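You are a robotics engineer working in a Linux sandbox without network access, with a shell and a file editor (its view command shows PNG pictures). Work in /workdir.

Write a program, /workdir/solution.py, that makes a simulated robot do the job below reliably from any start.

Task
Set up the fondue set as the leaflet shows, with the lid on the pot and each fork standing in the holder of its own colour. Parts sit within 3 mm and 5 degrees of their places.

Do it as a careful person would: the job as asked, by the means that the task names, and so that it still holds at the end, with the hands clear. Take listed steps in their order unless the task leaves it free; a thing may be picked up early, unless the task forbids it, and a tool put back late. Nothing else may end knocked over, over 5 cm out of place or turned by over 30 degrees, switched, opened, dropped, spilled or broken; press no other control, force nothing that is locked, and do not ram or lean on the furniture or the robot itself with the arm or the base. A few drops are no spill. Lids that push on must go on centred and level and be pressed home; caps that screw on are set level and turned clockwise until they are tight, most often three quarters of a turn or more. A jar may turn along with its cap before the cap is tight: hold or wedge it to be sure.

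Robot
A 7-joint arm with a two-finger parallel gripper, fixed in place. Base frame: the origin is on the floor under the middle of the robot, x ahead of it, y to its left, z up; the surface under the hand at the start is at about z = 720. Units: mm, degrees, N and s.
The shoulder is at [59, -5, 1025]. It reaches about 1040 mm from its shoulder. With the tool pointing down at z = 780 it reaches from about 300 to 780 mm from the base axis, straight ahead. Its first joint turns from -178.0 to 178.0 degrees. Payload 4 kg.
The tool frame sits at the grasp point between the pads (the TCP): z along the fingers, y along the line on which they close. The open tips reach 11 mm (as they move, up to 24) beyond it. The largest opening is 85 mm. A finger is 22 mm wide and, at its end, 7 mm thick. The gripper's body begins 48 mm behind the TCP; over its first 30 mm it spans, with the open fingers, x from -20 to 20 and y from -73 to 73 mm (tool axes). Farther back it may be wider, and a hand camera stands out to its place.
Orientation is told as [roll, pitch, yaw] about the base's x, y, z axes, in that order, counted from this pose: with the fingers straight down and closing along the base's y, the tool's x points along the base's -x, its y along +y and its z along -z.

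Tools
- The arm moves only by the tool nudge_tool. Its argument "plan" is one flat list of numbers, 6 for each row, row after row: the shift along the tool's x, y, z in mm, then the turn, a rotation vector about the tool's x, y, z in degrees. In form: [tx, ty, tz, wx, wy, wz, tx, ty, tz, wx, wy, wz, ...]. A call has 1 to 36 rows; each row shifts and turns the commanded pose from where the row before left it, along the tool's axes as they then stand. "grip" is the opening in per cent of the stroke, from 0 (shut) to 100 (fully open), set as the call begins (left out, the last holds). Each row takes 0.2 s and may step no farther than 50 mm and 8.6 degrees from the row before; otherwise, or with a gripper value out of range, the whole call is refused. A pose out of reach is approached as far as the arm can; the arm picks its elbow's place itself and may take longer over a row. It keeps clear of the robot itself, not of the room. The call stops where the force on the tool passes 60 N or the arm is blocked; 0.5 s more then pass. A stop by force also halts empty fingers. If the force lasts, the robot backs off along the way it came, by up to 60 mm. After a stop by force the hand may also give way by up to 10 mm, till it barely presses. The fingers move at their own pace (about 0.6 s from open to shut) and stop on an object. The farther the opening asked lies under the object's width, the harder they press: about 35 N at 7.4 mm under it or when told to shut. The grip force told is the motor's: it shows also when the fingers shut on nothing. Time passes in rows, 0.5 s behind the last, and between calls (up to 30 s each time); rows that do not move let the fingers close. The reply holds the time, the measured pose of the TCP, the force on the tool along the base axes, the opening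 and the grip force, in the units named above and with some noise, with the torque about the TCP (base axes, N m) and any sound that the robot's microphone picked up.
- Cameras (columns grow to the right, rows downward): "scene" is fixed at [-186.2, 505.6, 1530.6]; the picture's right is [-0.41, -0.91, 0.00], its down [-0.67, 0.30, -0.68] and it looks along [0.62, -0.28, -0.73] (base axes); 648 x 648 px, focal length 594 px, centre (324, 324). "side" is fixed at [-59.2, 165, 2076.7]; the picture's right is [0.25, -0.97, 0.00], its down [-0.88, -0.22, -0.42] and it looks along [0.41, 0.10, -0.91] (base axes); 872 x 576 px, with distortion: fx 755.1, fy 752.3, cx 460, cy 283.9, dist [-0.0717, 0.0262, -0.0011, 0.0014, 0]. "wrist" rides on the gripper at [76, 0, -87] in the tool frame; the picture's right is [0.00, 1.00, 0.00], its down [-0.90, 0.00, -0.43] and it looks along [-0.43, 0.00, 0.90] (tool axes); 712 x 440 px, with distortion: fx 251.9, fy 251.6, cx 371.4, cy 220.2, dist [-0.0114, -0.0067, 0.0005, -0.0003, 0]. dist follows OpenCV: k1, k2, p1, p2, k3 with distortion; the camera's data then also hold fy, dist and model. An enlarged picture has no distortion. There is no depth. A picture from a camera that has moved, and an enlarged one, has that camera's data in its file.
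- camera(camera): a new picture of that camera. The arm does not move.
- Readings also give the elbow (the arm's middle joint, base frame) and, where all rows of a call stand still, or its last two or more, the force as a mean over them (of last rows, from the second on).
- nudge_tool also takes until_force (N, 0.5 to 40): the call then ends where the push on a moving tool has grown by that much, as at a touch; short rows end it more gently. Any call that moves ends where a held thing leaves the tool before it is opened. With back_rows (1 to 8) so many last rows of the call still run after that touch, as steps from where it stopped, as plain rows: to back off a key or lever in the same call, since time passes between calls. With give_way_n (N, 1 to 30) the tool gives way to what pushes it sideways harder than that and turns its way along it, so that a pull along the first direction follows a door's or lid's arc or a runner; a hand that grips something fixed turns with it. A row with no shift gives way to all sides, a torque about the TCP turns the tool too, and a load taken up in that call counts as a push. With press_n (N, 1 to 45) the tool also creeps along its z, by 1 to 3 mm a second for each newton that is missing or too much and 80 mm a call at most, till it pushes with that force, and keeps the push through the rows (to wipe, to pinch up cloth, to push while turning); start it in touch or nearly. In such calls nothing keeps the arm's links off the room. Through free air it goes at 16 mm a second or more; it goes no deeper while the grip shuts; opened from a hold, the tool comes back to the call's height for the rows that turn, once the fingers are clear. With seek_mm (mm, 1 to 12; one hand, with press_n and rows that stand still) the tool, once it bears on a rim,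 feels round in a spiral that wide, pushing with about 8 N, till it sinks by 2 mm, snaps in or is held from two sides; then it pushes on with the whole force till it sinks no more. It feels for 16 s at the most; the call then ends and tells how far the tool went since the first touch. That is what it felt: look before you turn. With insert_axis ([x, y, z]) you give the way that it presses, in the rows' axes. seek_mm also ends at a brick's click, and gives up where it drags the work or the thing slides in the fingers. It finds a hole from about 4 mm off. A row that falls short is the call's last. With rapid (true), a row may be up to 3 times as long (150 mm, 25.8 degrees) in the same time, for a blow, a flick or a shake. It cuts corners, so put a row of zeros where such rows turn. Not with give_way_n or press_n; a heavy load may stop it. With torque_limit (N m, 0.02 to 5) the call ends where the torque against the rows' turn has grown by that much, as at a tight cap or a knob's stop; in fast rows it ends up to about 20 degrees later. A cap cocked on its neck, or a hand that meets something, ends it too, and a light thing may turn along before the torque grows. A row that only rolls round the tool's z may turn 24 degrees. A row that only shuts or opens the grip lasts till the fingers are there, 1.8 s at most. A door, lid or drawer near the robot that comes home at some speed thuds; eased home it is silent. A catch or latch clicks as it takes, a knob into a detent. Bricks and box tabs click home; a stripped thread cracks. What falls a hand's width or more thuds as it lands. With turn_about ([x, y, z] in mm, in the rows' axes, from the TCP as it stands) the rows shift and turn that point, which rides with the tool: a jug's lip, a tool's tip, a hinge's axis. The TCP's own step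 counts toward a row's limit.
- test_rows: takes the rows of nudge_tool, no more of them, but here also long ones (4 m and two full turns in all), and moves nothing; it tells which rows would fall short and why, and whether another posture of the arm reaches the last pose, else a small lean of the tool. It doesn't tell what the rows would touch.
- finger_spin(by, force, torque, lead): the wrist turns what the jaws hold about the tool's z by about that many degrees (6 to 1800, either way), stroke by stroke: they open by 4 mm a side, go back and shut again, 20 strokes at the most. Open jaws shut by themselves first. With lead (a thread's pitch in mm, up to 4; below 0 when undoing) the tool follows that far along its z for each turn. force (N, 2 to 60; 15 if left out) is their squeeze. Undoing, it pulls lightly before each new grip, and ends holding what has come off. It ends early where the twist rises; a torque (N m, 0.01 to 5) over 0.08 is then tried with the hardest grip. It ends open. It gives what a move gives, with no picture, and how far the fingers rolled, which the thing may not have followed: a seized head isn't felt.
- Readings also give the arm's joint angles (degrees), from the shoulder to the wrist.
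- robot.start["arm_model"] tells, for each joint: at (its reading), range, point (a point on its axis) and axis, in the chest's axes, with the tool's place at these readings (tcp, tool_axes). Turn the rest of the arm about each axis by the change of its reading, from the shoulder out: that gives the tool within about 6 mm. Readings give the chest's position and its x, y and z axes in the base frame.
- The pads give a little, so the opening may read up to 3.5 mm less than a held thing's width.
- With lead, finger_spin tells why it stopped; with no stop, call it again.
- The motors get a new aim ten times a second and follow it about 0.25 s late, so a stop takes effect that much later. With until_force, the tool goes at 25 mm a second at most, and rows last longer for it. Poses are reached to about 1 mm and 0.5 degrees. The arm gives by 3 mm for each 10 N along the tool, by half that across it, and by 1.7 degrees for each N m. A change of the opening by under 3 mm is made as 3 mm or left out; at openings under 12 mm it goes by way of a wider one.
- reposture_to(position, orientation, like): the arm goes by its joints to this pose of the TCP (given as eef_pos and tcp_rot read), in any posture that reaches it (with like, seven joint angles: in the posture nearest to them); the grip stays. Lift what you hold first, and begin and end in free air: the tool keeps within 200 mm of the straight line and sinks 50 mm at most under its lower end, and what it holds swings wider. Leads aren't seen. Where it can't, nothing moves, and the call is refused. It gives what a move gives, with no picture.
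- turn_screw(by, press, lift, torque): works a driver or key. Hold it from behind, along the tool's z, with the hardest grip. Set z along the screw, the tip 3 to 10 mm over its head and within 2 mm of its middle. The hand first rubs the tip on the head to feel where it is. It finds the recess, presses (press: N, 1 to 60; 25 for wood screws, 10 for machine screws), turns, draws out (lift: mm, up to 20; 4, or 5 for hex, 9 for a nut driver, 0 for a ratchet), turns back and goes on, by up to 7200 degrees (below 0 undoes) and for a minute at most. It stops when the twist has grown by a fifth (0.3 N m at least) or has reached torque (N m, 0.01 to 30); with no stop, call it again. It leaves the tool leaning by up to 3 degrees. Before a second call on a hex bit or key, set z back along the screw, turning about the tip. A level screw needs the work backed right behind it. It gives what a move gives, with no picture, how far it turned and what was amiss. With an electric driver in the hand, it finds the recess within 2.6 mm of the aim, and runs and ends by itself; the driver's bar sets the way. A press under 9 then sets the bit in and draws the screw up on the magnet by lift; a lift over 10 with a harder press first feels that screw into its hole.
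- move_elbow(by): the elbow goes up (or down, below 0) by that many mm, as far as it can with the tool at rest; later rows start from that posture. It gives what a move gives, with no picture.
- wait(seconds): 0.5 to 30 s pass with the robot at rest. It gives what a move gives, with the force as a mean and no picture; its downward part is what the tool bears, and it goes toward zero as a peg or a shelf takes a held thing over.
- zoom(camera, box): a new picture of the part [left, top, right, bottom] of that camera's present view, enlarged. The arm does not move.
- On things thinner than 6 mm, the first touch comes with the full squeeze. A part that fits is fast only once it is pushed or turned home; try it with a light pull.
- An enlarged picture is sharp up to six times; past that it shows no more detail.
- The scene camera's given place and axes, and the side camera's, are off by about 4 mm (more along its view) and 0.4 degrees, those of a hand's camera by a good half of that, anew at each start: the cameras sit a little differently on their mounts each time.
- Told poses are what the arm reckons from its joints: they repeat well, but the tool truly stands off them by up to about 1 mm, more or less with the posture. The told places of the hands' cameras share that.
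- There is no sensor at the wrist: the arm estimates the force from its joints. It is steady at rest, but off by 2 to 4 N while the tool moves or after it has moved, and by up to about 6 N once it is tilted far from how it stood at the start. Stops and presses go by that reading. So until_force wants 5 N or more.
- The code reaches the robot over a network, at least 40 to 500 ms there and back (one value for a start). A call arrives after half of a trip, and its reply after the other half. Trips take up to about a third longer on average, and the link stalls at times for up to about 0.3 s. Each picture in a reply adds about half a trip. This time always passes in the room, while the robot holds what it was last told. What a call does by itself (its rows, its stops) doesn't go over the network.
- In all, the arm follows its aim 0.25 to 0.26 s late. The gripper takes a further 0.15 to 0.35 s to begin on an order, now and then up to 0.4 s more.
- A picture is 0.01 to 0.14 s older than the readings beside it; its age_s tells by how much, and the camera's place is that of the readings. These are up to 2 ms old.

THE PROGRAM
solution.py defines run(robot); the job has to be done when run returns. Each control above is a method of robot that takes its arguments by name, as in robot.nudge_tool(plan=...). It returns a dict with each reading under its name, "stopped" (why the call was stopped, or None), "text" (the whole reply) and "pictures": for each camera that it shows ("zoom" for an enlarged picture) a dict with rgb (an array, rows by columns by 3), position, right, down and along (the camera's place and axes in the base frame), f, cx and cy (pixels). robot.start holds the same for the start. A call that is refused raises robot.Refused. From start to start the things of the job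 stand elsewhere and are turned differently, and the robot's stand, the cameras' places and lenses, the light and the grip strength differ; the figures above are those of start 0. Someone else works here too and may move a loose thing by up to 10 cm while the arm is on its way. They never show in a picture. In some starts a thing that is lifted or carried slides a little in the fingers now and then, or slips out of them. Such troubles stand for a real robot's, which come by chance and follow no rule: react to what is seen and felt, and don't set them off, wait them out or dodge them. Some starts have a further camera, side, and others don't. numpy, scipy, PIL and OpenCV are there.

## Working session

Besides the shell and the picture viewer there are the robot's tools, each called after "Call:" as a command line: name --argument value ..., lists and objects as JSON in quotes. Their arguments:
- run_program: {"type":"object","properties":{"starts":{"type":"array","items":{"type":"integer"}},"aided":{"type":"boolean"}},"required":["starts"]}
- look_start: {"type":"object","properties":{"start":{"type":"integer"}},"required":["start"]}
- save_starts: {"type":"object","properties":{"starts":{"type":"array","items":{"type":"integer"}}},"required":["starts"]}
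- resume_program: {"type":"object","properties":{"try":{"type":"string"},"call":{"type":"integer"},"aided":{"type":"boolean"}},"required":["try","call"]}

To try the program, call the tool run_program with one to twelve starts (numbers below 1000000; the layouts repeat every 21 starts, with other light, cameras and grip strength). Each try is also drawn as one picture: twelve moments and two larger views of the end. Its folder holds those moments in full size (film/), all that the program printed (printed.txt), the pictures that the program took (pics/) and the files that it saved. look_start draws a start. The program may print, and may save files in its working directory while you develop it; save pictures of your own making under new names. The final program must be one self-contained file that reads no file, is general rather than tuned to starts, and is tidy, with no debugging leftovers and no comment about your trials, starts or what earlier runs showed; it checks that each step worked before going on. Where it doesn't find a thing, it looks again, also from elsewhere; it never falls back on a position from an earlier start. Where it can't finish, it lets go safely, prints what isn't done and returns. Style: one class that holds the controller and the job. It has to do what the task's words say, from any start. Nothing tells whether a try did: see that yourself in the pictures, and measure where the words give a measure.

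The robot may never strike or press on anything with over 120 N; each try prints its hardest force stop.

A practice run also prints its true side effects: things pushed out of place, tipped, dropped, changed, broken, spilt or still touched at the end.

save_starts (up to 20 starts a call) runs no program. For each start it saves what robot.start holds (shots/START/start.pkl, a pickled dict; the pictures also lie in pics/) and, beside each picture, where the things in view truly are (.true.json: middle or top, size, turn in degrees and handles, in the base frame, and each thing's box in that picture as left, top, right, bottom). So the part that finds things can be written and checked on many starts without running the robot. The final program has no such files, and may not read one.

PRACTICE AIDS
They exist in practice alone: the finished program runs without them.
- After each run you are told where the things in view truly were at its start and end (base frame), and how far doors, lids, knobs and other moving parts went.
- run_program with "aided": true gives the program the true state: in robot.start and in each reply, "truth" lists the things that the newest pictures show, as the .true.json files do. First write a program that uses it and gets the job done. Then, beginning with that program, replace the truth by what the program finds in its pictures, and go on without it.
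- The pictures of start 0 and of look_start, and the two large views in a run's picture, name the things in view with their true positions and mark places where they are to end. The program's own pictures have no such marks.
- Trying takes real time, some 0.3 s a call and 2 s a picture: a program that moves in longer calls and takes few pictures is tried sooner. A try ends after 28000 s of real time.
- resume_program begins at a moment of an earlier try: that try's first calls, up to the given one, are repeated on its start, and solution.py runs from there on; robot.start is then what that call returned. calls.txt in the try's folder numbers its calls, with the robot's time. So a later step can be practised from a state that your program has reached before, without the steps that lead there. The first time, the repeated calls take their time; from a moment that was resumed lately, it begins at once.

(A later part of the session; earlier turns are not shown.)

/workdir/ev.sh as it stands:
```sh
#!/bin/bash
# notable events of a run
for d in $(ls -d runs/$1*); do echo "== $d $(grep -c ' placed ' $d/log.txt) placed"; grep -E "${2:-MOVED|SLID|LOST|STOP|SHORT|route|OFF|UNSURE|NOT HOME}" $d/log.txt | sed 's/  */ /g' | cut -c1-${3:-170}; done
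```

Call:
run_program --starts '[36,37,38,39,40,45,46,47,48,51,52,54]' --aided true

```text
start 36: the program ran to its end; ended at 610 s after 315 calls; force stops 0; side effects: none; picture: runs/027_start36/film.png
truly, at the start (base frame, mm): fondue stand base middle [452.0, 271.0, 749.0], turned -46.0 degrees; burner cup middle [234.0, 225.0, 734.0], turned -51.0 degrees; fuel tin middle [310.0, 179.0, 738.0], turned -56.0 degrees; flame collar middle [372.0, 115.0, 728.0], turned 50.0 degrees; bowed leg middle [408.0, 590.0, 781.0], turned 47.0 degrees; bowed leg middle [446.0, 555.0, 781.0], turned 47.0 degrees; bowed leg middle [484.0, 519.0, 781.0], turned 47.0 degrees; pot ring middle [320.0, 452.0, 725.0], turned 55.0 degrees; fondue pot middle [654.0, 100.0, 751.0], turned 35.0 degrees; pot lid middle [479.0, -22.0, 740.0], turned -59.0 degrees; red fondue fork middle [203.0, 361.0, 808.0], turned -47.0 degrees; yellow fondue fork middle [141.0, 362.0, 808.0], turned -47.0 degrees; green fondue fork middle [232.0, 329.0, 808.0], turned -47.0 degrees; blue fondue fork middle [171.0, 331.0, 808.0], turned -47.0 degrees; white fondue fork middle [200.0, 299.0, 808.0], turned -47.0 degrees; orange fondue fork middle [173.0, 392.0, 808.0], turned -47.0 degrees
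truly, at the end (base frame, mm): fondue stand base middle [452.0, 271.0, 749.0], turned -46.0 degrees; burner cup middle [452.0, 271.0, 743.0], turned -53.0 degrees; fuel tin middle [453.0, 271.0, 751.0], turned -57.0 degrees; flame collar middle [453.0, 271.0, 765.0], turned 44.0 degrees; bowed leg middle [401.0, 221.0, 778.0], turned -136.0 degrees; bowed leg middle [435.0, 340.0, 778.0], turned 104.0 degrees; bowed leg middle [521.0, 251.0, 778.0], turned -16.0 degrees; pot ring middle [460.0, 268.0, 819.0], turned 74.0 degrees; fondue pot middle [453.0, 270.0, 849.0], turned 44.0 degrees; pot lid middle [453.0, 270.0, 894.0], turned -30.0 degrees; red fondue fork middle [381.0, 344.0, 811.0], turned -1.0 degrees; yellow fondue fork middle [360.0, 310.0, 811.0], turned -46.0 degrees; green fondue fork middle [353.0, 266.0, 812.0], turned -136.0 degrees; blue fondue fork middle [439.0, 167.0, 811.0], turned 134.0 degrees; white fondue fork middle [485.0, 171.0, 812.0], turned 89.0 degrees; orange fondue fork middle [527.0, 198.0, 811.0], turned -91.0 degrees
The fondue set is set up.

start 37: the program ran to its end; ended at 289 s after 147 calls; force stops 0; side effects: none; picture: runs/027_start37/film.png
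truly, at the start (base frame, mm): fondue stand base middle [479.0, 245.0, 749.0], turned -45.0 degrees; burner cup middle [212.0, 213.0, 734.0], turned -33.0 degrees; fuel tin middle [290.0, 177.0, 738.0], turned 21.0 degrees; flame collar middle [496.0, 22.0, 728.0], turned -18.0 degrees; bowed leg middle [444.0, 571.0, 781.0], turned 42.0 degrees; bowed leg middle [479.0, 532.0, 781.0], turned 42.0 degrees; bowed leg middle [513.0, 494.0, 781.0], turned 42.0 degrees; pot ring middle [342.0, 413.0, 725.0], turned -23.0 degrees; fondue pot middle [790.0, 67.0, 751.0], turned -19.0 degrees; pot lid middle [607.0, -59.0, 740.0], turned -35.0 degrees; red fondue fork middle [254.0, 338.0, 808.0], turned -45.0 degrees; yellow fondue fork middle [192.0, 338.0, 808.0], turned -45.0 degrees; green fondue fork middle [284.0, 308.0, 808.0], turned -45.0 degrees; blue fondue fork middle [222.0, 307.0, 808.0], turned -45.0 degrees; white fondue fork middle [253.0, 277.0, 808.0], turned -45.0 degrees; orange fondue fork middle [223.0, 369.0, 808.0], turned -45.0 degrees
truly, at the end (base frame, mm): fondue stand base middle [479.0, 245.0, 749.0], turned -45.0 degrees; burner cup middle [478.0, 246.0, 743.0], turned -165.0 degrees; fuel tin middle [477.0, 245.0, 751.0], turned 5.0 degrees; flame collar middle [477.0, 245.0, 765.0], turned 6.0 degrees; bowed leg middle [444.0, 571.0, 781.0], turned 42.0 degrees; bowed leg middle [479.0, 532.0, 781.0], turned 42.0 degrees; bowed leg middle [513.0, 494.0, 781.0], turned 42.0 degrees; pot ring middle [342.0, 413.0, 725.0], turned -23.0 degrees; fondue pot middle [790.0, 67.0, 751.0], turned -19.0 degrees; pot lid middle [607.0, -59.0, 740.0], turned -35.0 degrees; red fondue fork middle [254.0, 338.0, 808.0], turned -45.0 degrees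; yellow fondue fork middle [192.0, 338.0, 808.0], turned -45.0 degrees; green fondue fork middle [284.0, 308.0, 808.0], turned -45.0 degrees; blue fondue fork middle [222.0, 307.0, 808.0], turned -45.0 degrees; white fondue fork middle [253.0, 277.0, 808.0], turned -45.0 degrees; orange fondue fork middle [223.0, 369.0, 808.0], turned -45.0 degrees
Stopped: the collar is not to be found.
Not in place: collar, first leg, second leg, third leg, ring, pot, lid, red fork, orange fork, yellow fork, green fork, blue fork, white fork.

start 38: the program ran to its end; ended at 619 s after 306 calls; force stops 0; side effects: none; picture: runs/027_start38/film.png
truly, at the start (base frame, mm): fondue stand base middle [549.0, 245.0, 749.0], turned -45.0 degrees; burner cup middle [360.0, 202.0, 734.0], turned 36.0 degrees; fuel tin middle [435.0, 98.0, 738.0], turned -37.0 degrees; flame collar middle [524.0, 39.0, 728.0], turned 131.0 degrees; bowed leg middle [524.0, 537.0, 781.0], turned 40.0 degrees; bowed leg middle [557.0, 497.0, 781.0], turned 40.0 degrees; bowed leg middle [591.0, 458.0, 781.0], turned 40.0 degrees; pot ring middle [415.0, 411.0, 725.0], turned -28.0 degrees; fondue pot middle [829.0, 79.0, 751.0], turned -48.0 degrees; pot lid middle [656.0, -13.0, 740.0], turned 41.0 degrees; red fondue fork middle [285.0, 335.0, 808.0], turned -38.0 degrees; yellow fondue fork middle [224.0, 326.0, 808.0], turned -38.0 degrees; green fondue fork middle [319.0, 308.0, 808.0], turned -38.0 degrees; blue fondue fork middle [258.0, 300.0, 808.0], turned -38.0 degrees; white fondue fork middle [292.0, 274.0, 808.0], turned -38.0 degrees; orange fondue fork middle [251.0, 361.0, 808.0], turned -38.0 degrees
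truly, at the end (base frame, mm): fondue stand base middle [549.0, 245.0, 749.0], turned -45.0 degrees; burner cup middle [550.0, 246.0, 743.0], turned 66.0 degrees; flame collar middle [550.0, 245.0, 765.0], turned 135.0 degrees; bowed leg middle [499.0, 195.0, 778.0], turned -135.0 degrees; bowed leg middle [531.0, 315.0, 778.0], turned 105.0 degrees; bowed leg middle [618.0, 227.0, 778.0], turned -15.0 degrees; pot ring middle [543.0, 240.0, 819.0], turned -45.0 degrees; fondue pot middle [550.0, 246.0, 849.0], turned 45.0 degrees; pot lid middle [551.0, 245.0, 894.0], turned 70.0 degrees; red fondue fork middle [477.0, 318.0, 811.0], turned 179.0 degrees; yellow fondue fork middle [456.0, 284.0, 811.0], turned -31.0 degrees; green fondue fork middle [448.0, 237.0, 811.0], turned -135.0 degrees; blue fondue fork middle [543.0, 141.0, 811.0], turned -136.0 degrees; white fondue fork middle [586.0, 150.0, 812.0], turned 104.0 degrees; orange fondue fork middle [625.0, 173.0, 811.0], turned -90.0 degrees
The fondue set is set up.

start 39: the program ran to its end; ended at 541 s after 308 calls; force stops 0; side effects: none; picture: runs/027_start39/film.png
truly, at the start (base frame, mm): fondue stand base middle [527.0, 241.0, 749.0], turned -48.0 degrees; burner cup middle [309.0, 211.0, 734.0], turned -154.0 degrees; fuel tin middle [362.0, 144.0, 738.0], turned -38.0 degrees; flame collar middle [397.0, 64.0, 728.0], turned -45.0 degrees; bowed leg middle [438.0, 575.0, 781.0], turned 39.0 degrees; bowed leg middle [470.0, 534.0, 781.0], turned 39.0 degrees; bowed leg middle [503.0, 494.0, 781.0], turned 39.0 degrees; pot ring middle [362.0, 426.0, 725.0], turned -142.0 degrees; fondue pot middle [757.0, 60.0, 751.0], turned 152.0 degrees; pot lid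 middle [578.0, -39.0, 740.0], turned 0.0 degrees; red fondue fork middle [242.0, 334.0, 808.0], turned -49.0 degrees; yellow fondue fork middle [180.0, 338.0, 808.0], turned -49.0 degrees; green fondue fork middle [270.0, 302.0, 808.0], turned -49.0 degrees; blue fondue fork middle [208.0, 305.0, 808.0], turned -49.0 degrees; white fondue fork middle [237.0, 273.0, 808.0], turned -49.0 degrees; orange fondue fork middle [213.0, 367.0, 808.0], turned -49.0 degrees
truly, at the end (base frame, mm): fondue stand base middle [527.0, 241.0, 749.0], turned -48.0 degrees; burner cup middle [528.0, 242.0, 743.0], turned -141.0 degrees; fuel tin middle [527.0, 241.0, 751.0], turned -41.0 degrees; flame collar middle [527.0, 241.0, 765.0], turned -18.0 degrees; bowed leg middle [474.0, 194.0, 778.0], turned -138.0 degrees; bowed leg middle [513.0, 311.0, 778.0], turned 102.0 degrees; bowed leg middle [595.0, 219.0, 778.0], turned -18.0 degrees; pot ring middle [525.0, 250.0, 819.0], turned -168.0 degrees; fondue pot middle [527.0, 242.0, 849.0], turned -138.0 degrees; pot lid middle [527.0, 242.0, 894.0], turned 27.0 degrees; red fondue fork middle [463.0, 317.0, 812.0], turned 180.0 degrees; yellow fondue fork middle [431.0, 283.0, 812.0], turned -49.0 degrees; green fondue fork middle [428.0, 235.0, 811.0], turned -138.0 degrees; blue fondue fork middle [512.0, 140.0, 811.0], turned 63.0 degrees; white fondue fork middle [557.0, 140.0, 812.0], turned 87.0 degrees; orange fondue fork middle [599.0, 165.0, 811.0], turned -93.0 degrees
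The fondue set is set up.

start 40: the program ran to its end; ended at 583 s after 312 calls; force stops 0; side effects: none; picture: runs/027_start40/film.png
truly, at the start (base frame, mm): fondue stand base middle [549.0, 245.0, 749.0], turned -45.0 degrees; burner cup middle [316.0, 204.0, 734.0], turned 137.0 degrees; fuel tin middle [412.0, 120.0, 738.0], turned 32.0 degrees; flame collar middle [500.0, 46.0, 728.0], turned -43.0 degrees; bowed leg middle [511.0, 546.0, 781.0], turned 48.0 degrees; bowed leg middle [550.0, 511.0, 781.0], turned 48.0 degrees; bowed leg middle [588.0, 477.0, 781.0], turned 48.0 degrees; pot ring middle [413.0, 413.0, 725.0], turned -23.0 degrees; fondue pot middle [819.0, 85.0, 751.0], turned -19.0 degrees; pot lid middle [656.0, -48.0, 740.0], turned -178.0 degrees; red fondue fork middle [324.0, 338.0, 808.0], turned -45.0 degrees; yellow fondue fork middle [263.0, 338.0, 808.0], turned -45.0 degrees; green fondue fork middle [355.0, 308.0, 808.0], turned -45.0 degrees; blue fondue fork middle [293.0, 307.0, 808.0], turned -45.0 degrees; white fondue fork middle [324.0, 277.0, 808.0], turned -45.0 degrees; orange fondue fork middle [294.0, 369.0, 808.0], turned -45.0 degrees
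truly, at the end (base frame, mm): fondue stand base middle [549.0, 245.0, 749.0], turned -45.0 degrees; burner cup middle [550.0, 245.0, 743.0], turned -163.0 degrees; fuel tin middle [549.0, 245.0, 751.0], turned 47.0 degrees; flame collar middle [549.0, 245.0, 765.0], turned -15.0 degrees; bowed leg middle [499.0, 195.0, 778.0], turned -135.0 degrees; bowed leg middle [531.0, 314.0, 778.0], turned 105.0 degrees; bowed leg middle [618.0, 227.0, 778.0], turned -15.0 degrees; pot ring middle [543.0, 239.0, 819.0], turned -45.0 degrees; fondue pot middle [549.0, 246.0, 849.0], turned 45.0 degrees; pot lid middle [549.0, 247.0, 894.0], turned -148.0 degrees; red fondue fork middle [477.0, 314.0, 811.0], turned 0.0 degrees; yellow fondue fork middle [456.0, 284.0, 812.0], turned -76.0 degrees; green fondue fork middle [445.0, 234.0, 812.0], turned -135.0 degrees; blue fondue fork middle [540.0, 144.0, 811.0], turned 44.0 degrees; white fondue fork middle [581.0, 151.0, 812.0], turned 104.0 degrees; orange fondue fork middle [618.0, 175.0, 811.0], turned -107.0 degrees
The fondue set is set up.

start 45: the program ran to its end; ended at 663 s after 355 calls; force stops 0; side effects: none; picture: runs/027_start45/film.png
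truly, at the start (base frame, mm): fondue stand base middle [479.0, 316.0, 749.0], turned -45.0 degrees; burner cup middle [277.0, 271.0, 734.0], turned 41.0 degrees; fuel tin middle [347.0, 201.0, 738.0], turned -62.0 degrees; flame collar middle [423.0, 109.0, 728.0], turned -172.0 degrees; bowed leg middle [475.0, 590.0, 781.0], turned 39.0 degrees; bowed leg middle [507.0, 550.0, 781.0], turned 39.0 degrees; bowed leg middle [540.0, 509.0, 781.0], turned 39.0 degrees; pot ring middle [342.0, 484.0, 725.0], turned -23.0 degrees; fondue pot middle [746.0, 219.0, 751.0], turned 172.0 degrees; pot lid middle [609.0, 45.0, 740.0], turned 94.0 degrees; red fondue fork middle [245.0, 398.0, 808.0], turned -54.0 degrees; yellow fondue fork middle [184.0, 407.0, 808.0], turned -54.0 degrees; green fondue fork middle [270.0, 364.0, 808.0], turned -54.0 degrees; blue fondue fork middle [210.0, 372.0, 808.0], turned -54.0 degrees; white fondue fork middle [235.0, 338.0, 808.0], turned -54.0 degrees; orange fondue fork middle [219.0, 433.0, 808.0], turned -54.0 degrees
truly, at the end (base frame, mm): fondue stand base middle [479.0, 316.0, 749.0], turned -45.0 degrees; burner cup middle [480.0, 316.0, 743.0], turned 40.0 degrees; fuel tin middle [479.0, 316.0, 751.0], turned -47.0 degrees; flame collar middle [480.0, 316.0, 765.0], turned -165.0 degrees; bowed leg middle [428.0, 266.0, 778.0], turned -135.0 degrees; bowed leg middle [460.0, 385.0, 778.0], turned 105.0 degrees; bowed leg middle [548.0, 298.0, 778.0], turned -15.0 degrees; pot ring middle [473.0, 310.0, 819.0], turned -45.0 degrees; fondue pot middle [480.0, 317.0, 849.0], turned -136.0 degrees; pot lid middle [480.0, 316.0, 894.0], turned 127.0 degrees; red fondue fork middle [407.0, 385.0, 811.0], turned -1.0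 degrees; yellow fondue fork middle [383.0, 350.0, 811.0], turned -45.0 degrees; green fondue fork middle [377.0, 307.0, 811.0], turned -135.0 degrees; blue fondue fork middle [468.0, 217.0, 811.0], turned -135.0 degrees; white fondue fork middle [516.0, 217.0, 812.0], turned -76.0 degrees; orange fondue fork middle [551.0, 244.0, 812.0], turned 76.0 degrees
The fondue set is set up.

start 46: the program ran to its end; ended at 536 s after 310 calls; force stops 0; side effects: none; picture: runs/027_start46/film.png
truly, at the start (base frame, mm): fondue stand base middle [534.0, 342.0, 749.0], turned -46.0 degrees; burner cup middle [310.0, 299.0, 734.0], turned -54.0 degrees; fuel tin middle [396.0, 210.0, 738.0], turned -13.0 degrees; flame collar middle [474.0, 166.0, 728.0], turned -42.0 degrees; bowed leg middle [501.0, 658.0, 781.0], turned 42.0 degrees; bowed leg middle [536.0, 619.0, 781.0], turned 42.0 degrees; bowed leg middle [571.0, 581.0, 781.0], turned 42.0 degrees; pot ring middle [378.0, 519.0, 725.0], turned -23.0 degrees; fondue pot middle [773.0, 173.0, 751.0], turned -143.0 degrees; pot lid middle [590.0, 56.0, 740.0], turned -14.0 degrees; red fondue fork middle [256.0, 462.0, 808.0], turned -44.0 degrees; yellow fondue fork middle [194.0, 461.0, 808.0], turned -44.0 degrees; green fondue fork middle [286.0, 432.0, 808.0], turned -44.0 degrees; blue fondue fork middle [225.0, 431.0, 808.0], turned -44.0 degrees; white fondue fork middle [256.0, 401.0, 808.0], turned -44.0 degrees; orange fondue fork middle [225.0, 492.0, 808.0], turned -44.0 degrees
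truly, at the end (base frame, mm): fondue stand base middle [534.0, 342.0, 749.0], turned -46.0 degrees; burner cup middle [534.0, 342.0, 743.0], turned -55.0 degrees; fuel tin middle [535.0, 342.0, 751.0], turned 16.0 degrees; flame collar middle [535.0, 342.0, 765.0], turned -46.0 degrees; bowed leg middle [483.0, 293.0, 778.0], turned -136.0 degrees; bowed leg middle [517.0, 411.0, 778.0], turned 104.0 degrees; bowed leg middle [603.0, 322.0, 778.0], turned -16.0 degrees; pot ring middle [529.0, 336.0, 819.0], turned -46.0 degrees; fondue pot middle [535.0, 341.0, 849.0], turned -136.0 degrees; pot lid middle [536.0, 341.0, 894.0], turned 15.0 degrees; red fondue fork middle [465.0, 420.0, 811.0], turned -3.0 degrees; yellow fondue fork middle [436.0, 380.0, 812.0], turned 177.0 degrees; green fondue fork middle [436.0, 334.0, 811.0], turned 41.0 degrees; blue fondue fork middle [522.0, 241.0, 811.0], turned 56.0 degrees; white fondue fork middle [566.0, 249.0, 812.0], turned 119.0 degrees; orange fondue fork middle [604.0, 268.0, 811.0], turned -108.0 degrees
The fondue set is set up.

start 47: the program ran to its end; ended at 596 s after 330 calls; force stops 0; side effects: none; picture: runs/027_start47/film.png
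truly, at the start (base frame, mm): fondue stand base middle [546.0, 202.0, 749.0], turned -45.0 degrees; burner cup middle [366.0, 140.0, 734.0], turned -49.0 degrees; fuel tin middle [406.0, 84.0, 738.0], turned 48.0 degrees; flame collar middle [470.0, 4.0, 728.0], turned -74.0 degrees; bowed leg middle [439.0, 551.0, 781.0], turned 55.0 degrees; bowed leg middle [482.0, 522.0, 781.0], turned 55.0 degrees; bowed leg middle [525.0, 493.0, 781.0], turned 55.0 degrees; pot ring middle [375.0, 387.0, 725.0], turned -20.0 degrees; fondue pot middle [761.0, 91.0, 751.0], turned -51.0 degrees; pot lid middle [640.0, -96.0, 740.0], turned 155.0 degrees; red fondue fork middle [260.0, 291.0, 808.0], turned -26.0 degrees; yellow fondue fork middle [202.0, 271.0, 808.0], turned -26.0 degrees; green fondue fork middle [298.0, 272.0, 808.0], turned -26.0 degrees; blue fondue fork middle [240.0, 252.0, 808.0], turned -26.0 degrees; white fondue fork middle [279.0, 233.0, 808.0], turned -26.0 degrees; orange fondue fork middle [221.0, 310.0, 808.0], turned -26.0 degrees
truly, at the end (base frame, mm): fondue stand base middle [546.0, 202.0, 749.0], turned -45.0 degrees; burner cup middle [547.0, 203.0, 743.0], turned -108.0 degrees; fuel tin middle [547.0, 203.0, 751.0], turned 63.0 degrees; flame collar middle [547.0, 203.0, 765.0], turned -135.0 degrees; bowed leg middle [496.0, 152.0, 778.0], turned -135.0 degrees; bowed leg middle [527.0, 271.0, 778.0], turned 105.0 degrees; bowed leg middle [615.0, 184.0, 778.0], turned -15.0 degrees; pot ring middle [540.0, 197.0, 819.0], turned -44.0 degrees; fondue pot middle [547.0, 203.0, 849.0], turned 45.0 degrees; pot lid middle [546.0, 202.0, 894.0], turned -174.0 degrees; red fondue fork middle [477.0, 274.0, 811.0], turned -90.0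 degrees; yellow fondue fork middle [448.0, 234.0, 811.0], turned -30.0 degrees; green fondue fork middle [444.0, 193.0, 811.0], turned -135.0 degrees; blue fondue fork middle [535.0, 99.0, 812.0], turned 60.0 degrees; white fondue fork middle [577.0, 107.0, 811.0], turned 91.0 degrees; orange fondue fork middle [623.0, 129.0, 811.0], turned -104.0 degrees
The fondue set is set up.

start 48: the program ran to its end; ended at 614 s after 307 calls; force stops 0; side effects: none; picture: runs/027_start48/film.png
truly, at the start (base frame, mm): fondue stand base middle [471.0, 225.0, 749.0], turned -42.0 degrees; burner cup middle [265.0, 183.0, 734.0], turned -67.0 degrees; fuel tin middle [346.0, 108.0, 738.0], turned -20.0 degrees; flame collar middle [419.0, 33.0, 728.0], turned -46.0 degrees; bowed leg middle [413.0, 568.0, 781.0], turned 42.0 degrees; bowed leg middle [447.0, 529.0, 781.0], turned 42.0 degrees; bowed leg middle [482.0, 490.0, 781.0], turned 42.0 degrees; pot ring middle [342.0, 413.0, 725.0], turned -23.0 degrees; fondue pot middle [703.0, 118.0, 751.0], turned 121.0 degrees; pot lid middle [573.0, -21.0, 740.0], turned -56.0 degrees; red fondue fork middle [254.0, 338.0, 808.0], turned -45.0 degrees; yellow fondue fork middle [192.0, 338.0, 808.0], turned -45.0 degrees; green fondue fork middle [284.0, 308.0, 808.0], turned -45.0 degrees; blue fondue fork middle [222.0, 307.0, 808.0], turned -45.0 degrees; white fondue fork middle [253.0, 277.0, 808.0], turned -45.0 degrees; orange fondue fork middle [223.0, 369.0, 808.0], turned -45.0 degrees
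truly, at the end (base frame, mm): fondue stand base middle [471.0, 225.0, 749.0], turned -42.0 degrees; burner cup middle [471.0, 225.0, 743.0], turned -49.0 degrees; fuel tin middle [471.0, 224.0, 751.0], turned -3.0 degrees; flame collar middle [471.0, 224.0, 765.0], turned -13.0 degrees; bowed leg middle [423.0, 172.0, 778.0], turned -133.0 degrees; bowed leg middle [541.0, 209.0, 778.0], turned -12.0 degrees; pot ring middle [466.0, 218.0, 819.0], turned -42.0 degrees; fondue pot middle [472.0, 224.0, 849.0], turned -134.0 degrees; pot lid middle [473.0, 225.0, 894.0], turned -24.0 degrees; red fondue fork middle [392.0, 294.0, 812.0], turned -178.0 degrees; yellow fondue fork middle [372.0, 254.0, 812.0], turned -88.0 degrees; green fondue fork middle [368.0, 209.0, 812.0], turned -133.0 degrees; blue fondue fork middle [466.0, 123.0, 811.0], turned 137.0 degrees; white fondue fork middle [512.0, 127.0, 812.0], turned 91.0 degrees; orange fondue fork middle [547.0, 153.0, 812.0], turned -87.0 degrees
The fondue set is set up.

start 51: the program ran to its end; ended at 547 s after 312 calls; force stops 0; side effects: none; picture: runs/027_start51/film.png
truly, at the start (base frame, mm): fondue stand base middle [488.0, 374.0, 749.0], turned -45.0 degrees; burner cup middle [243.0, 278.0, 734.0], turned 26.0 degrees; fuel tin middle [356.0, 252.0, 738.0], turned -80.0 degrees; flame collar middle [414.0, 197.0, 728.0], turned -61.0 degrees; bowed leg middle [374.0, 683.0, 781.0], turned 50.0 degrees; bowed leg middle [415.0, 650.0, 781.0], turned 50.0 degrees; bowed leg middle [455.0, 617.0, 781.0], turned 50.0 degrees; pot ring middle [305.0, 530.0, 725.0], turned -20.0 degrees; fondue pot middle [771.0, 196.0, 751.0], turned -122.0 degrees; pot lid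 middle [553.0, 125.0, 740.0], turned -47.0 degrees; red fondue fork middle [218.0, 444.0, 808.0], turned -45.0 degrees; yellow fondue fork middle [157.0, 444.0, 808.0], turned -45.0 degrees; green fondue fork middle [248.0, 414.0, 808.0], turned -45.0 degrees; blue fondue fork middle [187.0, 413.0, 808.0], turned -45.0 degrees; white fondue fork middle [217.0, 383.0, 808.0], turned -45.0 degrees; orange fondue fork middle [188.0, 475.0, 808.0], turned -45.0 degrees
truly, at the end (base frame, mm): fondue stand base middle [488.0, 374.0, 749.0], turned -45.0 degrees; burner cup middle [488.0, 375.0, 743.0], turned 11.0 degrees; fuel tin middle [488.0, 374.0, 751.0], turned -51.0 degrees; flame collar middle [489.0, 375.0, 765.0], turned -46.0 degrees; bowed leg middle [437.0, 324.0, 778.0], turned -135.0 degrees; bowed leg middle [470.0, 443.0, 778.0], turned 105.0 degrees; bowed leg middle [557.0, 355.0, 778.0], turned -15.0 degrees; pot ring middle [482.0, 368.0, 819.0], turned -45.0 degrees; fondue pot middle [488.0, 375.0, 849.0], turned -135.0 degrees; pot lid middle [488.0, 375.0, 894.0], turned -17.0 degrees; red fondue fork middle [416.0, 450.0, 811.0], turned -1.0 degrees; yellow fondue fork middle [388.0, 409.0, 811.0], turned -91.0 degrees; green fondue fork middle [383.0, 367.0, 812.0], turned 45.0 degrees; blue fondue fork middle [479.0, 273.0, 811.0], turned 50.0 degrees; white fondue fork middle [526.0, 279.0, 811.0], turned 95.0 degrees; orange fondue fork middle [560.0, 305.0, 812.0], turned -90.0 degrees
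The fondue set is set up.

start 52: the program ran to its end; ended at 693 s after 358 calls; force stops 0; side effects: none; picture: runs/027_start52/film.png
truly, at the start (base frame, mm): fondue stand base middle [587.0, 205.0, 749.0], turned -47.0 degrees; burner cup middle [355.0, 152.0, 734.0], turned -160.0 degrees; fuel tin middle [437.0, 81.0, 738.0], turned 177.0 degrees; flame collar middle [694.0, 344.0, 728.0], turned 78.0 degrees; bowed leg middle [539.0, 528.0, 781.0], turned 41.0 degrees; bowed leg middle [573.0, 489.0, 781.0], turned 41.0 degrees; bowed leg middle [608.0, 450.0, 781.0], turned 41.0 degrees; pot ring middle [448.0, 385.0, 725.0], turned -19.0 degrees; fondue pot middle [810.0, 64.0, 751.0], turned 177.0 degrees; pot lid middle [647.0, -54.0, 740.0], turned 38.0 degrees; red fondue fork middle [360.0, 303.0, 808.0], turned -45.0 degrees; yellow fondue fork middle [298.0, 302.0, 808.0], turned -45.0 degrees; green fondue fork middle [390.0, 272.0, 808.0], turned -45.0 degrees; blue fondue fork middle [328.0, 272.0, 808.0], turned -45.0 degrees; white fondue fork middle [359.0, 242.0, 808.0], turned -45.0 degrees; orange fondue fork middle [329.0, 333.0, 808.0], turned -45.0 degrees
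truly, at the end (base frame, mm): fondue stand base middle [587.0, 205.0, 749.0], turned -47.0 degrees; burner cup middle [587.0, 204.0, 743.0], turned -148.0 degrees; fuel tin middle [586.0, 203.0, 751.0], turned 160.0 degrees; flame collar middle [586.0, 203.0, 765.0], turned 73.0 degrees; bowed leg middle [534.0, 156.0, 778.0], turned -137.0 degrees; bowed leg middle [571.0, 274.0, 778.0], turned 103.0 degrees; bowed leg middle [655.0, 183.0, 778.0], turned -17.0 degrees; pot ring middle [595.0, 202.0, 819.0], turned 73.0 degrees; fondue pot middle [586.0, 203.0, 849.0], turned -137.0 degrees; pot lid middle [586.0, 203.0, 894.0], turned 66.0 degrees; red fondue fork middle [519.0, 276.0, 812.0], turned 178.0 degrees; yellow fondue fork middle [489.0, 242.0, 811.0], turned -63.0 degrees; green fondue fork middle [485.0, 199.0, 811.0], turned -136.0 degrees; blue fondue fork middle [573.0, 103.0, 811.0], turned -138.0 degrees; white fondue fork middle [618.0, 108.0, 811.0], turned -63.0 degrees; orange fondue fork middle [655.0, 126.0, 812.0], turned -93.0 degrees
The fondue set is set up.

start 54: the program ran to its end; ended at 566 s after 322 calls; force stops 0; side effects: none; picture: runs/027_start54/film.png
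truly, at the start (base frame, mm): fondue stand base middle [566.0, 233.0, 749.0], turned -45.0 degrees; burner cup middle [344.0, 203.0, 734.0], turned 133.0 degrees; fuel tin middle [415.0, 140.0, 738.0], turned -67.0 degrees; flame collar middle [496.0, 51.0, 728.0], turned 57.0 degrees; bowed leg middle [553.0, 534.0, 781.0], turned 41.0 degrees; bowed leg middle [587.0, 495.0, 781.0], turned 41.0 degrees; bowed leg middle [621.0, 456.0, 781.0], turned 41.0 degrees; pot ring middle [408.0, 423.0, 725.0], turned -25.0 degrees; fondue pot middle [791.0, 132.0, 751.0], turned -119.0 degrees; pot lid middle [656.0, -33.0, 740.0], turned 111.0 degrees; red fondue fork middle [314.0, 340.0, 808.0], turned -48.0 degrees; yellow fondue fork middle [253.0, 342.0, 808.0], turned -48.0 degrees; green fondue fork middle [343.0, 308.0, 808.0], turned -48.0 degrees; blue fondue fork middle [281.0, 310.0, 808.0], turned -48.0 degrees; white fondue fork middle [310.0, 278.0, 808.0], turned -48.0 degrees; orange fondue fork middle [285.0, 372.0, 808.0], turned -48.0 degrees
truly, at the end (base frame, mm): fondue stand base middle [566.0, 233.0, 749.0], turned -45.0 degrees; burner cup middle [566.0, 233.0, 743.0], turned 138.0 degrees; fuel tin middle [567.0, 232.0, 751.0], turned -79.0 degrees; flame collar middle [567.0, 233.0, 765.0], turned 74.0 degrees; bowed leg middle [516.0, 183.0, 778.0], turned -135.0 degrees; bowed leg middle [548.0, 302.0, 778.0], turned 105.0 degrees; bowed leg middle [635.0, 214.0, 778.0], turned -15.0 degrees; pot ring middle [560.0, 227.0, 819.0], turned -45.0 degrees; fondue pot middle [566.0, 234.0, 849.0], turned -135.0 degrees; pot lid middle [567.0, 233.0, 894.0], turned 141.0 degrees; red fondue fork middle [496.0, 302.0, 812.0], turned -1.0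 degrees; yellow fondue fork middle [475.0, 269.0, 811.0], turned -76.0 degrees; green fondue fork middle [461.0, 224.0, 812.0], turned -135.0 degrees; blue fondue fork middle [560.0, 130.0, 811.0], turned 62.0 degrees; white fondue fork middle [604.0, 138.0, 812.0], turned -76.0 degrees; orange fondue fork middle [642.0, 161.0, 811.0], turned -90.0 degrees
The fondue set is set up.
```

```bash
cd /workdir && ./ev.sh 027 "MOVED|LOST|STOPPED|held thing left|SHORT|TIGHT|OFF|NOT HOME|ASTRAY|BASE|UNSEATED" 130 | grep -v "^== .* 15 placed$XX" | head -50;  sed 's/  */ /g' runs/027_start37/log.txt | awk '/grasp collar/{f=1} f' | cut -c1-220 | head -20
```

```text
== runs/027_start37 2 placed
 109.5 #44 STOP stopped in row 31: the held thing left the tool; the commanded pose is [461.3, 251.2, 895.3] [-2.5, 0.7, 0.0] 2.8
 109.5 #44 LOST cup [461.3 251.2 895.3]
 115.6 #47 MOVED burner cup [212.0, 213.0, 754.0] -> [427.0, 252.0, 747.0] tilt 9 job cup tcp [427.6, 373.4, 1024.9]
 133.7 #57 UNSEATED cup [-49.98 5.22 4.57 -2.53 -8.26 0.13] TRUE-mine [ 0.8 -0.7 -0.5] tilt 9/8.6
 216.7 #111 LOST collar [477.6 244.5 823.7]
 278.0 #140 closely collar 0.08 [ 934.22 -136.41 750.04] TRUE-mine [-457.2 381.4 15. ] tilt 0/13.6 OFF
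 286.3 #146 closely collar 0.03 [ 901.93 -116.7 769.73] TRUE-mine [-424.9 361.7 -4.7] tilt 0/8.8 OFF
 286.3 #146 STOPPED the collar is not to be found
 523.0 #279 MOVED yellow fondue fork [263.0, 338.0, 808.0] -> [260.0, 336.0, 808.0] tilt 5 job orange fork tcp [283.6, 358.7, 932.
 301.3 #156 STOP stopped in row 11: the held thing left the tool; the commanded pose is [498.6, 472.8, 849.1] [-2.6, 1.5, 0.5] 0.7
 301.3 #156 LOST ring [498.6 472.8 849.1]
 306.7 #159 MOVED pot ring [343.0, 484.0, 744.0] -> [429.0, 527.0, 742.0] tilt 14 job ring tcp [330.0, 559.5, 1038.3]
 326.2 #169 UNSEATED ring [197.11 97.39 -74.53 -7.16 -11.53 -15.31] TRUE-mine [-0. 0.2 -0.3] tilt 14/13.5
 409.5 #213 STOP stopped in row 5: the held thing left the tool; the commanded pose is [608.5, 45.6, 899.7] [-1.9, 1.1, -0.4] 0.0
 409.5 #213 LOST lid [608.5 45.6 899.7]
 414.1 #216 MOVED pot lid [609.0, 45.0, 760.0] -> [612.0, 38.0, 740.0] tilt 0 job lid tcp [631.1, 177.4, 1024.9]
 432.1 #226 UNSEATED lid [ 133.62 -278.41 -154.11 0.07 -0.05 0.32] TRUE-mine [-0.8 0.6 -0.2] tilt 0/0.1
 154.2 #79 STOP stopped in row 10: the held thing left the tool; the commanded pose is [468.4, 96.1, 806.7] [2.6, 0.9, -0.1] 31.2
 154.2 #79 LOST collar [468.4 96.1 806.7]
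 159.4 #82 MOVED flame collar [470.0, 4.0, 749.0] -> [473.0, 78.0, 728.0] tilt 0 job collar tcp [471.0, 229.7, 1024.3]
 176.6 #92 UNSEATED collar [-104.63 -101.21 -36.14 -0.07 0.78 -2.66] TRUE-mine [ 0.3 -0. -1. ] tilt 0/0.8
 257.3 #135 STOP stopped in row 15: the held thing left the tool; the commanded pose is [638.3, 343.0, 862.7] [-0.6, 0.3, 0.3] 0.0
 257.3 #135 LOST third leg [638.3 343. 862.7]
 263.4 #138 MOVED bowed leg [539.0, 530.0, 803.0] -> [681.0, 344.0, 734.0] tilt 71 job third leg tcp [533.8, 427.2, 1038.0]
 289.1 #148 UNSEATED third leg [-220.42 -87.44 -2.25 -59.22 52.08 82.51] TRUE-mine [-0.1 -0.3 -1. ] tilt 71/70.9
 337.9 #171 UNSEATED third leg [ 93.88 -54.51 -2.33 -30.07 65.36 42.23] TRUE-mine [-1. -0.4 -1.7] tilt 71/70.0
 116.1 #55 MOVED fuel tin [415.0, 140.0, 738.0] -> [384.0, 193.0, 738.0] tilt 0 job tin tcp [416.7, 140.6, 807.0]
 116.1 #55 LOST tin [416.7 140.6 807. ]
 121.0 #58 MOVED fuel tin [384.0, 193.0, 738.0] -> [380.0, 199.0, 738.0] tilt 0 job tin tcp [398.6, 274.2, 1025.3]
 138.3 #68 UNSEATED tin [-186.64 -33.47 -12.64 0.15 0.01 0.25] TRUE-mine [-0.4 -1. -0.1] tilt 0/0.2
 187.1 #93 grasp collar twist -6.21 lean 0.02 bend 27.76 width 53 cost 0.0
 193.6 #96 fit collar [ 1.56 -2.33 0.04 0.01 0.02 -0.11] support 0.7
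 193.6 #96 TRUE-mine [-1.4 -0.1 -0.6] tilt 0/0.0
 199.6 #99 gripped 54.7 [-0.49 -0.05 0.6 -0.19 0.1 0.15] [-2.0, 0.6, -0.2] 37.2
 200.9 #101 hold firm [ 0.23 -0.33 -0.2 -0.16 -0.37 -0.15] foot [ 0.08 -0.26 -0.19] [0.69 0.7 0.7 0.69 0.69 0.12 0.12] 54.7
 200.9 #101 TRUE-mine [-1. -0.1 -0.4] in tool [-1. 0.2 0.4] tilt 0/0.4
 200.9 #101 lower collar twist -0.7 lean 0.5 bend 38.16
 200.9 #101 way collar 40 100
 208.0 #105 hold SLID [ 0.9 -0.23 -0.97 -0.14 0.73 -3.76] foot [ 1.19 -0.22 -0.98] [0.28 0.36 0.36 0.33 0.17 0.17 0.19] 54.5
 208.0 #105 TRUE-mine [-0.7 -1. -0. ] in tool [-1.1 0.6 0. ] tilt 0/0.1
 208.0 #106 fit base [ 0.35 -0.16 -0.26 -0.03 -0.02 -0.15] support 0.7
 214.0 #108 STOP stopped in row 9: the force on the tool changed by as much as was aske [477.7, 244.8, 779.0] [-0.7, 1.8, 2.5] 54.5
 214.0 #108 lowered [-0.98 -0.03 0.92 -0.07 -0.14 -0.1 ] [-0.7, 1.8, 2.5] [-0.35, -0.23, 0.06] -12.0
 216.7 #111 fit collar [-0.03 0.46 -0.09 -0.04 0.18 3.62] support 0.34
 216.7 #111 LOST collar [477.6 244.5 823.7]
 227.6 #118 again collar [(0.24, [477, 246, 767], 1), (0.23, [477, 246, 767], 1), (0.13, [476, 246, 766], 0), (0.12, [470, 249, 756], 8)] [([477.0, 245.0, 765.0], 0)]
 239.6 #124 options [0.25 0.25 0.25]
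 239.6 #124 closely collar 0.25 [477.19 246.08 766.04] TRUE-mine [-0.2 -1.1 -1. ] tilt 0/0.8
 255.9 #134 again collar [(0.17, [927, -125, 755], 15), (0.15, [477, 247, 767], 3), (0.15, [476, 247, 767], 3), (0.15, [477, 247, 767], 3)] [([477.0, 245.0, 765.0], 0)]
 278.0 #140 options [0.07 0.07 0.06]
```

```bash
cd /workdir && ls && ls runs | tail -20 && ls runs/027_start37 && grep -n "collar" runs/027_start37/printed.txt | head -50
```

```text
base_ex.py
build.py
cal0.npy
cal0b.npy
dev.py
devhooks.py
e1.py
e2.py
e3.py
e4.py
ev.sh
exp
lg.sh
m1.py
m2.py
m3.py
m4.py
m5.py
m6.py
m7.py
m8.py
mont.py
ov.py
pics
runs
shots
solution.py
src
src_v1
start0
sub.py
t1.py
t10.py
t11.py
t12.py
t13.py
t14.py
t15.py
t16.py
t17.py
t2.py
t20.py
t21.py
t22.py
t23.py
t3.py
t4.py
t5.py
t6.py
t7.py
t8.py
t9.py
v
vis.py
023_start35
024_start34
025_start34
026_start42
026_start43
026_start44
026_start49
026_start50
027_start36
027_start37
027_start38
027_start39
027_start40
027_start45
027_start46
027_start47
027_start48
027_start51
027_start52
027_start54
calls.txt
d001_base.jpg
d001_base.pkl
d002_calib.jpg
d002_calib.pkl
d003_calib.jpg
d003_calib.pkl
d004_calib.jpg
d004_calib.pkl
d005_calib.jpg
d005_calib.pkl
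d006_calib.jpg
d006_calib.pkl
d007_survey.jpg
d007_survey.pkl
d008_survey.jpg
d008_survey.pkl
d009_survey.jpg
d009_survey.pkl
d010_survey.jpg
d010_survey.pkl
d011_survey.jpg
d011_survey.pkl
d012_legs.jpg
d012_legs.pkl
d013_legs.jpg
d013_legs.pkl
d014_forks.jpg
d014_forks.pkl
d015_forks.jpg
d015_forks.pkl
d016_forks.jpg
d016_forks.pkl
d017_cup.jpg
d017_cup.pkl
d018_held_cup.jpg
d018_held_cup.pkl
d019_again_cup.jpg
d019_again_cup.pkl
d020_again_cup.jpg
d020_again_cup.pkl
d021_again_cup.jpg
d021_again_cup.pkl
d022_closely_cup.jpg
d022_closely_cup.pkl
d023_closely_cup.jpg
d023_closely_cup.pkl
d024_closely_cup.jpg
d024_closely_cup.pkl
d025_cup.jpg
d025_cup.pkl
d026_held_cup.jpg
d026_held_cup.pkl
d027_held_cup.jpg
d027_held_cup.pkl
d028_held_cup.jpg
d028_held_cup.pkl
d029_base.jpg
d029_base.pkl
d030_cup.jpg
d030_cup.pkl
d031_tin.jpg
d031_tin.pkl
d032_held_tin.jpg
d032_held_tin.pkl
d033_held_tin.jpg
d033_held_tin.pkl
d034_held_tin.jpg
d034_held_tin.pkl
d035_base.jpg
d035_base.pkl
d036_tin.jpg
d036_tin.pkl
d037_collar.jpg
d037_collar.pkl
d038_held_collar.jpg
d038_held_collar.pkl
d039_held_collar.jpg
d039_held_collar.pkl
d040_held_collar.jpg
d040_held_collar.pkl
d041_base.jpg
d041_base.pkl
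d042_collar.jpg
d042_collar.pkl
d043_again_collar.jpg
d043_again_collar.pkl
d044_again_collar.jpg
d044_again_collar.pkl
d045_again_collar.jpg
d045_again_collar.pkl
d046_closely_collar.jpg
d046_closely_collar.pkl
d047_closely_collar.jpg
d047_closely_collar.pkl
d048_closely_collar.jpg
d048_closely_collar.pkl
d049_again_collar.jpg
d049_again_collar.pkl
d050_again_collar.jpg
d050_again_collar.pkl
d051_again_collar.jpg
d051_again_collar.pkl
d052_closely_collar.jpg
d052_closely_collar.pkl
d053_closely_collar.jpg
d053_closely_collar.pkl
d054_closely_collar.jpg
d054_closely_collar.pkl
d055_closely_collar.jpg
d055_closely_collar.pkl
d056_closely_collar.jpg
d056_closely_collar.pkl
d057_closely_collar.jpg
d057_closely_collar.pkl
film
film.png
joints.txt
log.txt
pics
printed.txt
solution.py
state_111_lost_collar.pkl
state_35_try_cup.pkl
state_44_lost_cup.pkl
state_57_try_cup.pkl
state_75_try_tin.pkl
state_93_try_collar.pkl
1:Stopped: the collar is not to be found.
2:Not in place: collar, first leg, second leg, third leg, ring, pot, lid, red fork, orange fork, yellow fork, green fork, blue fork, white fork.
```

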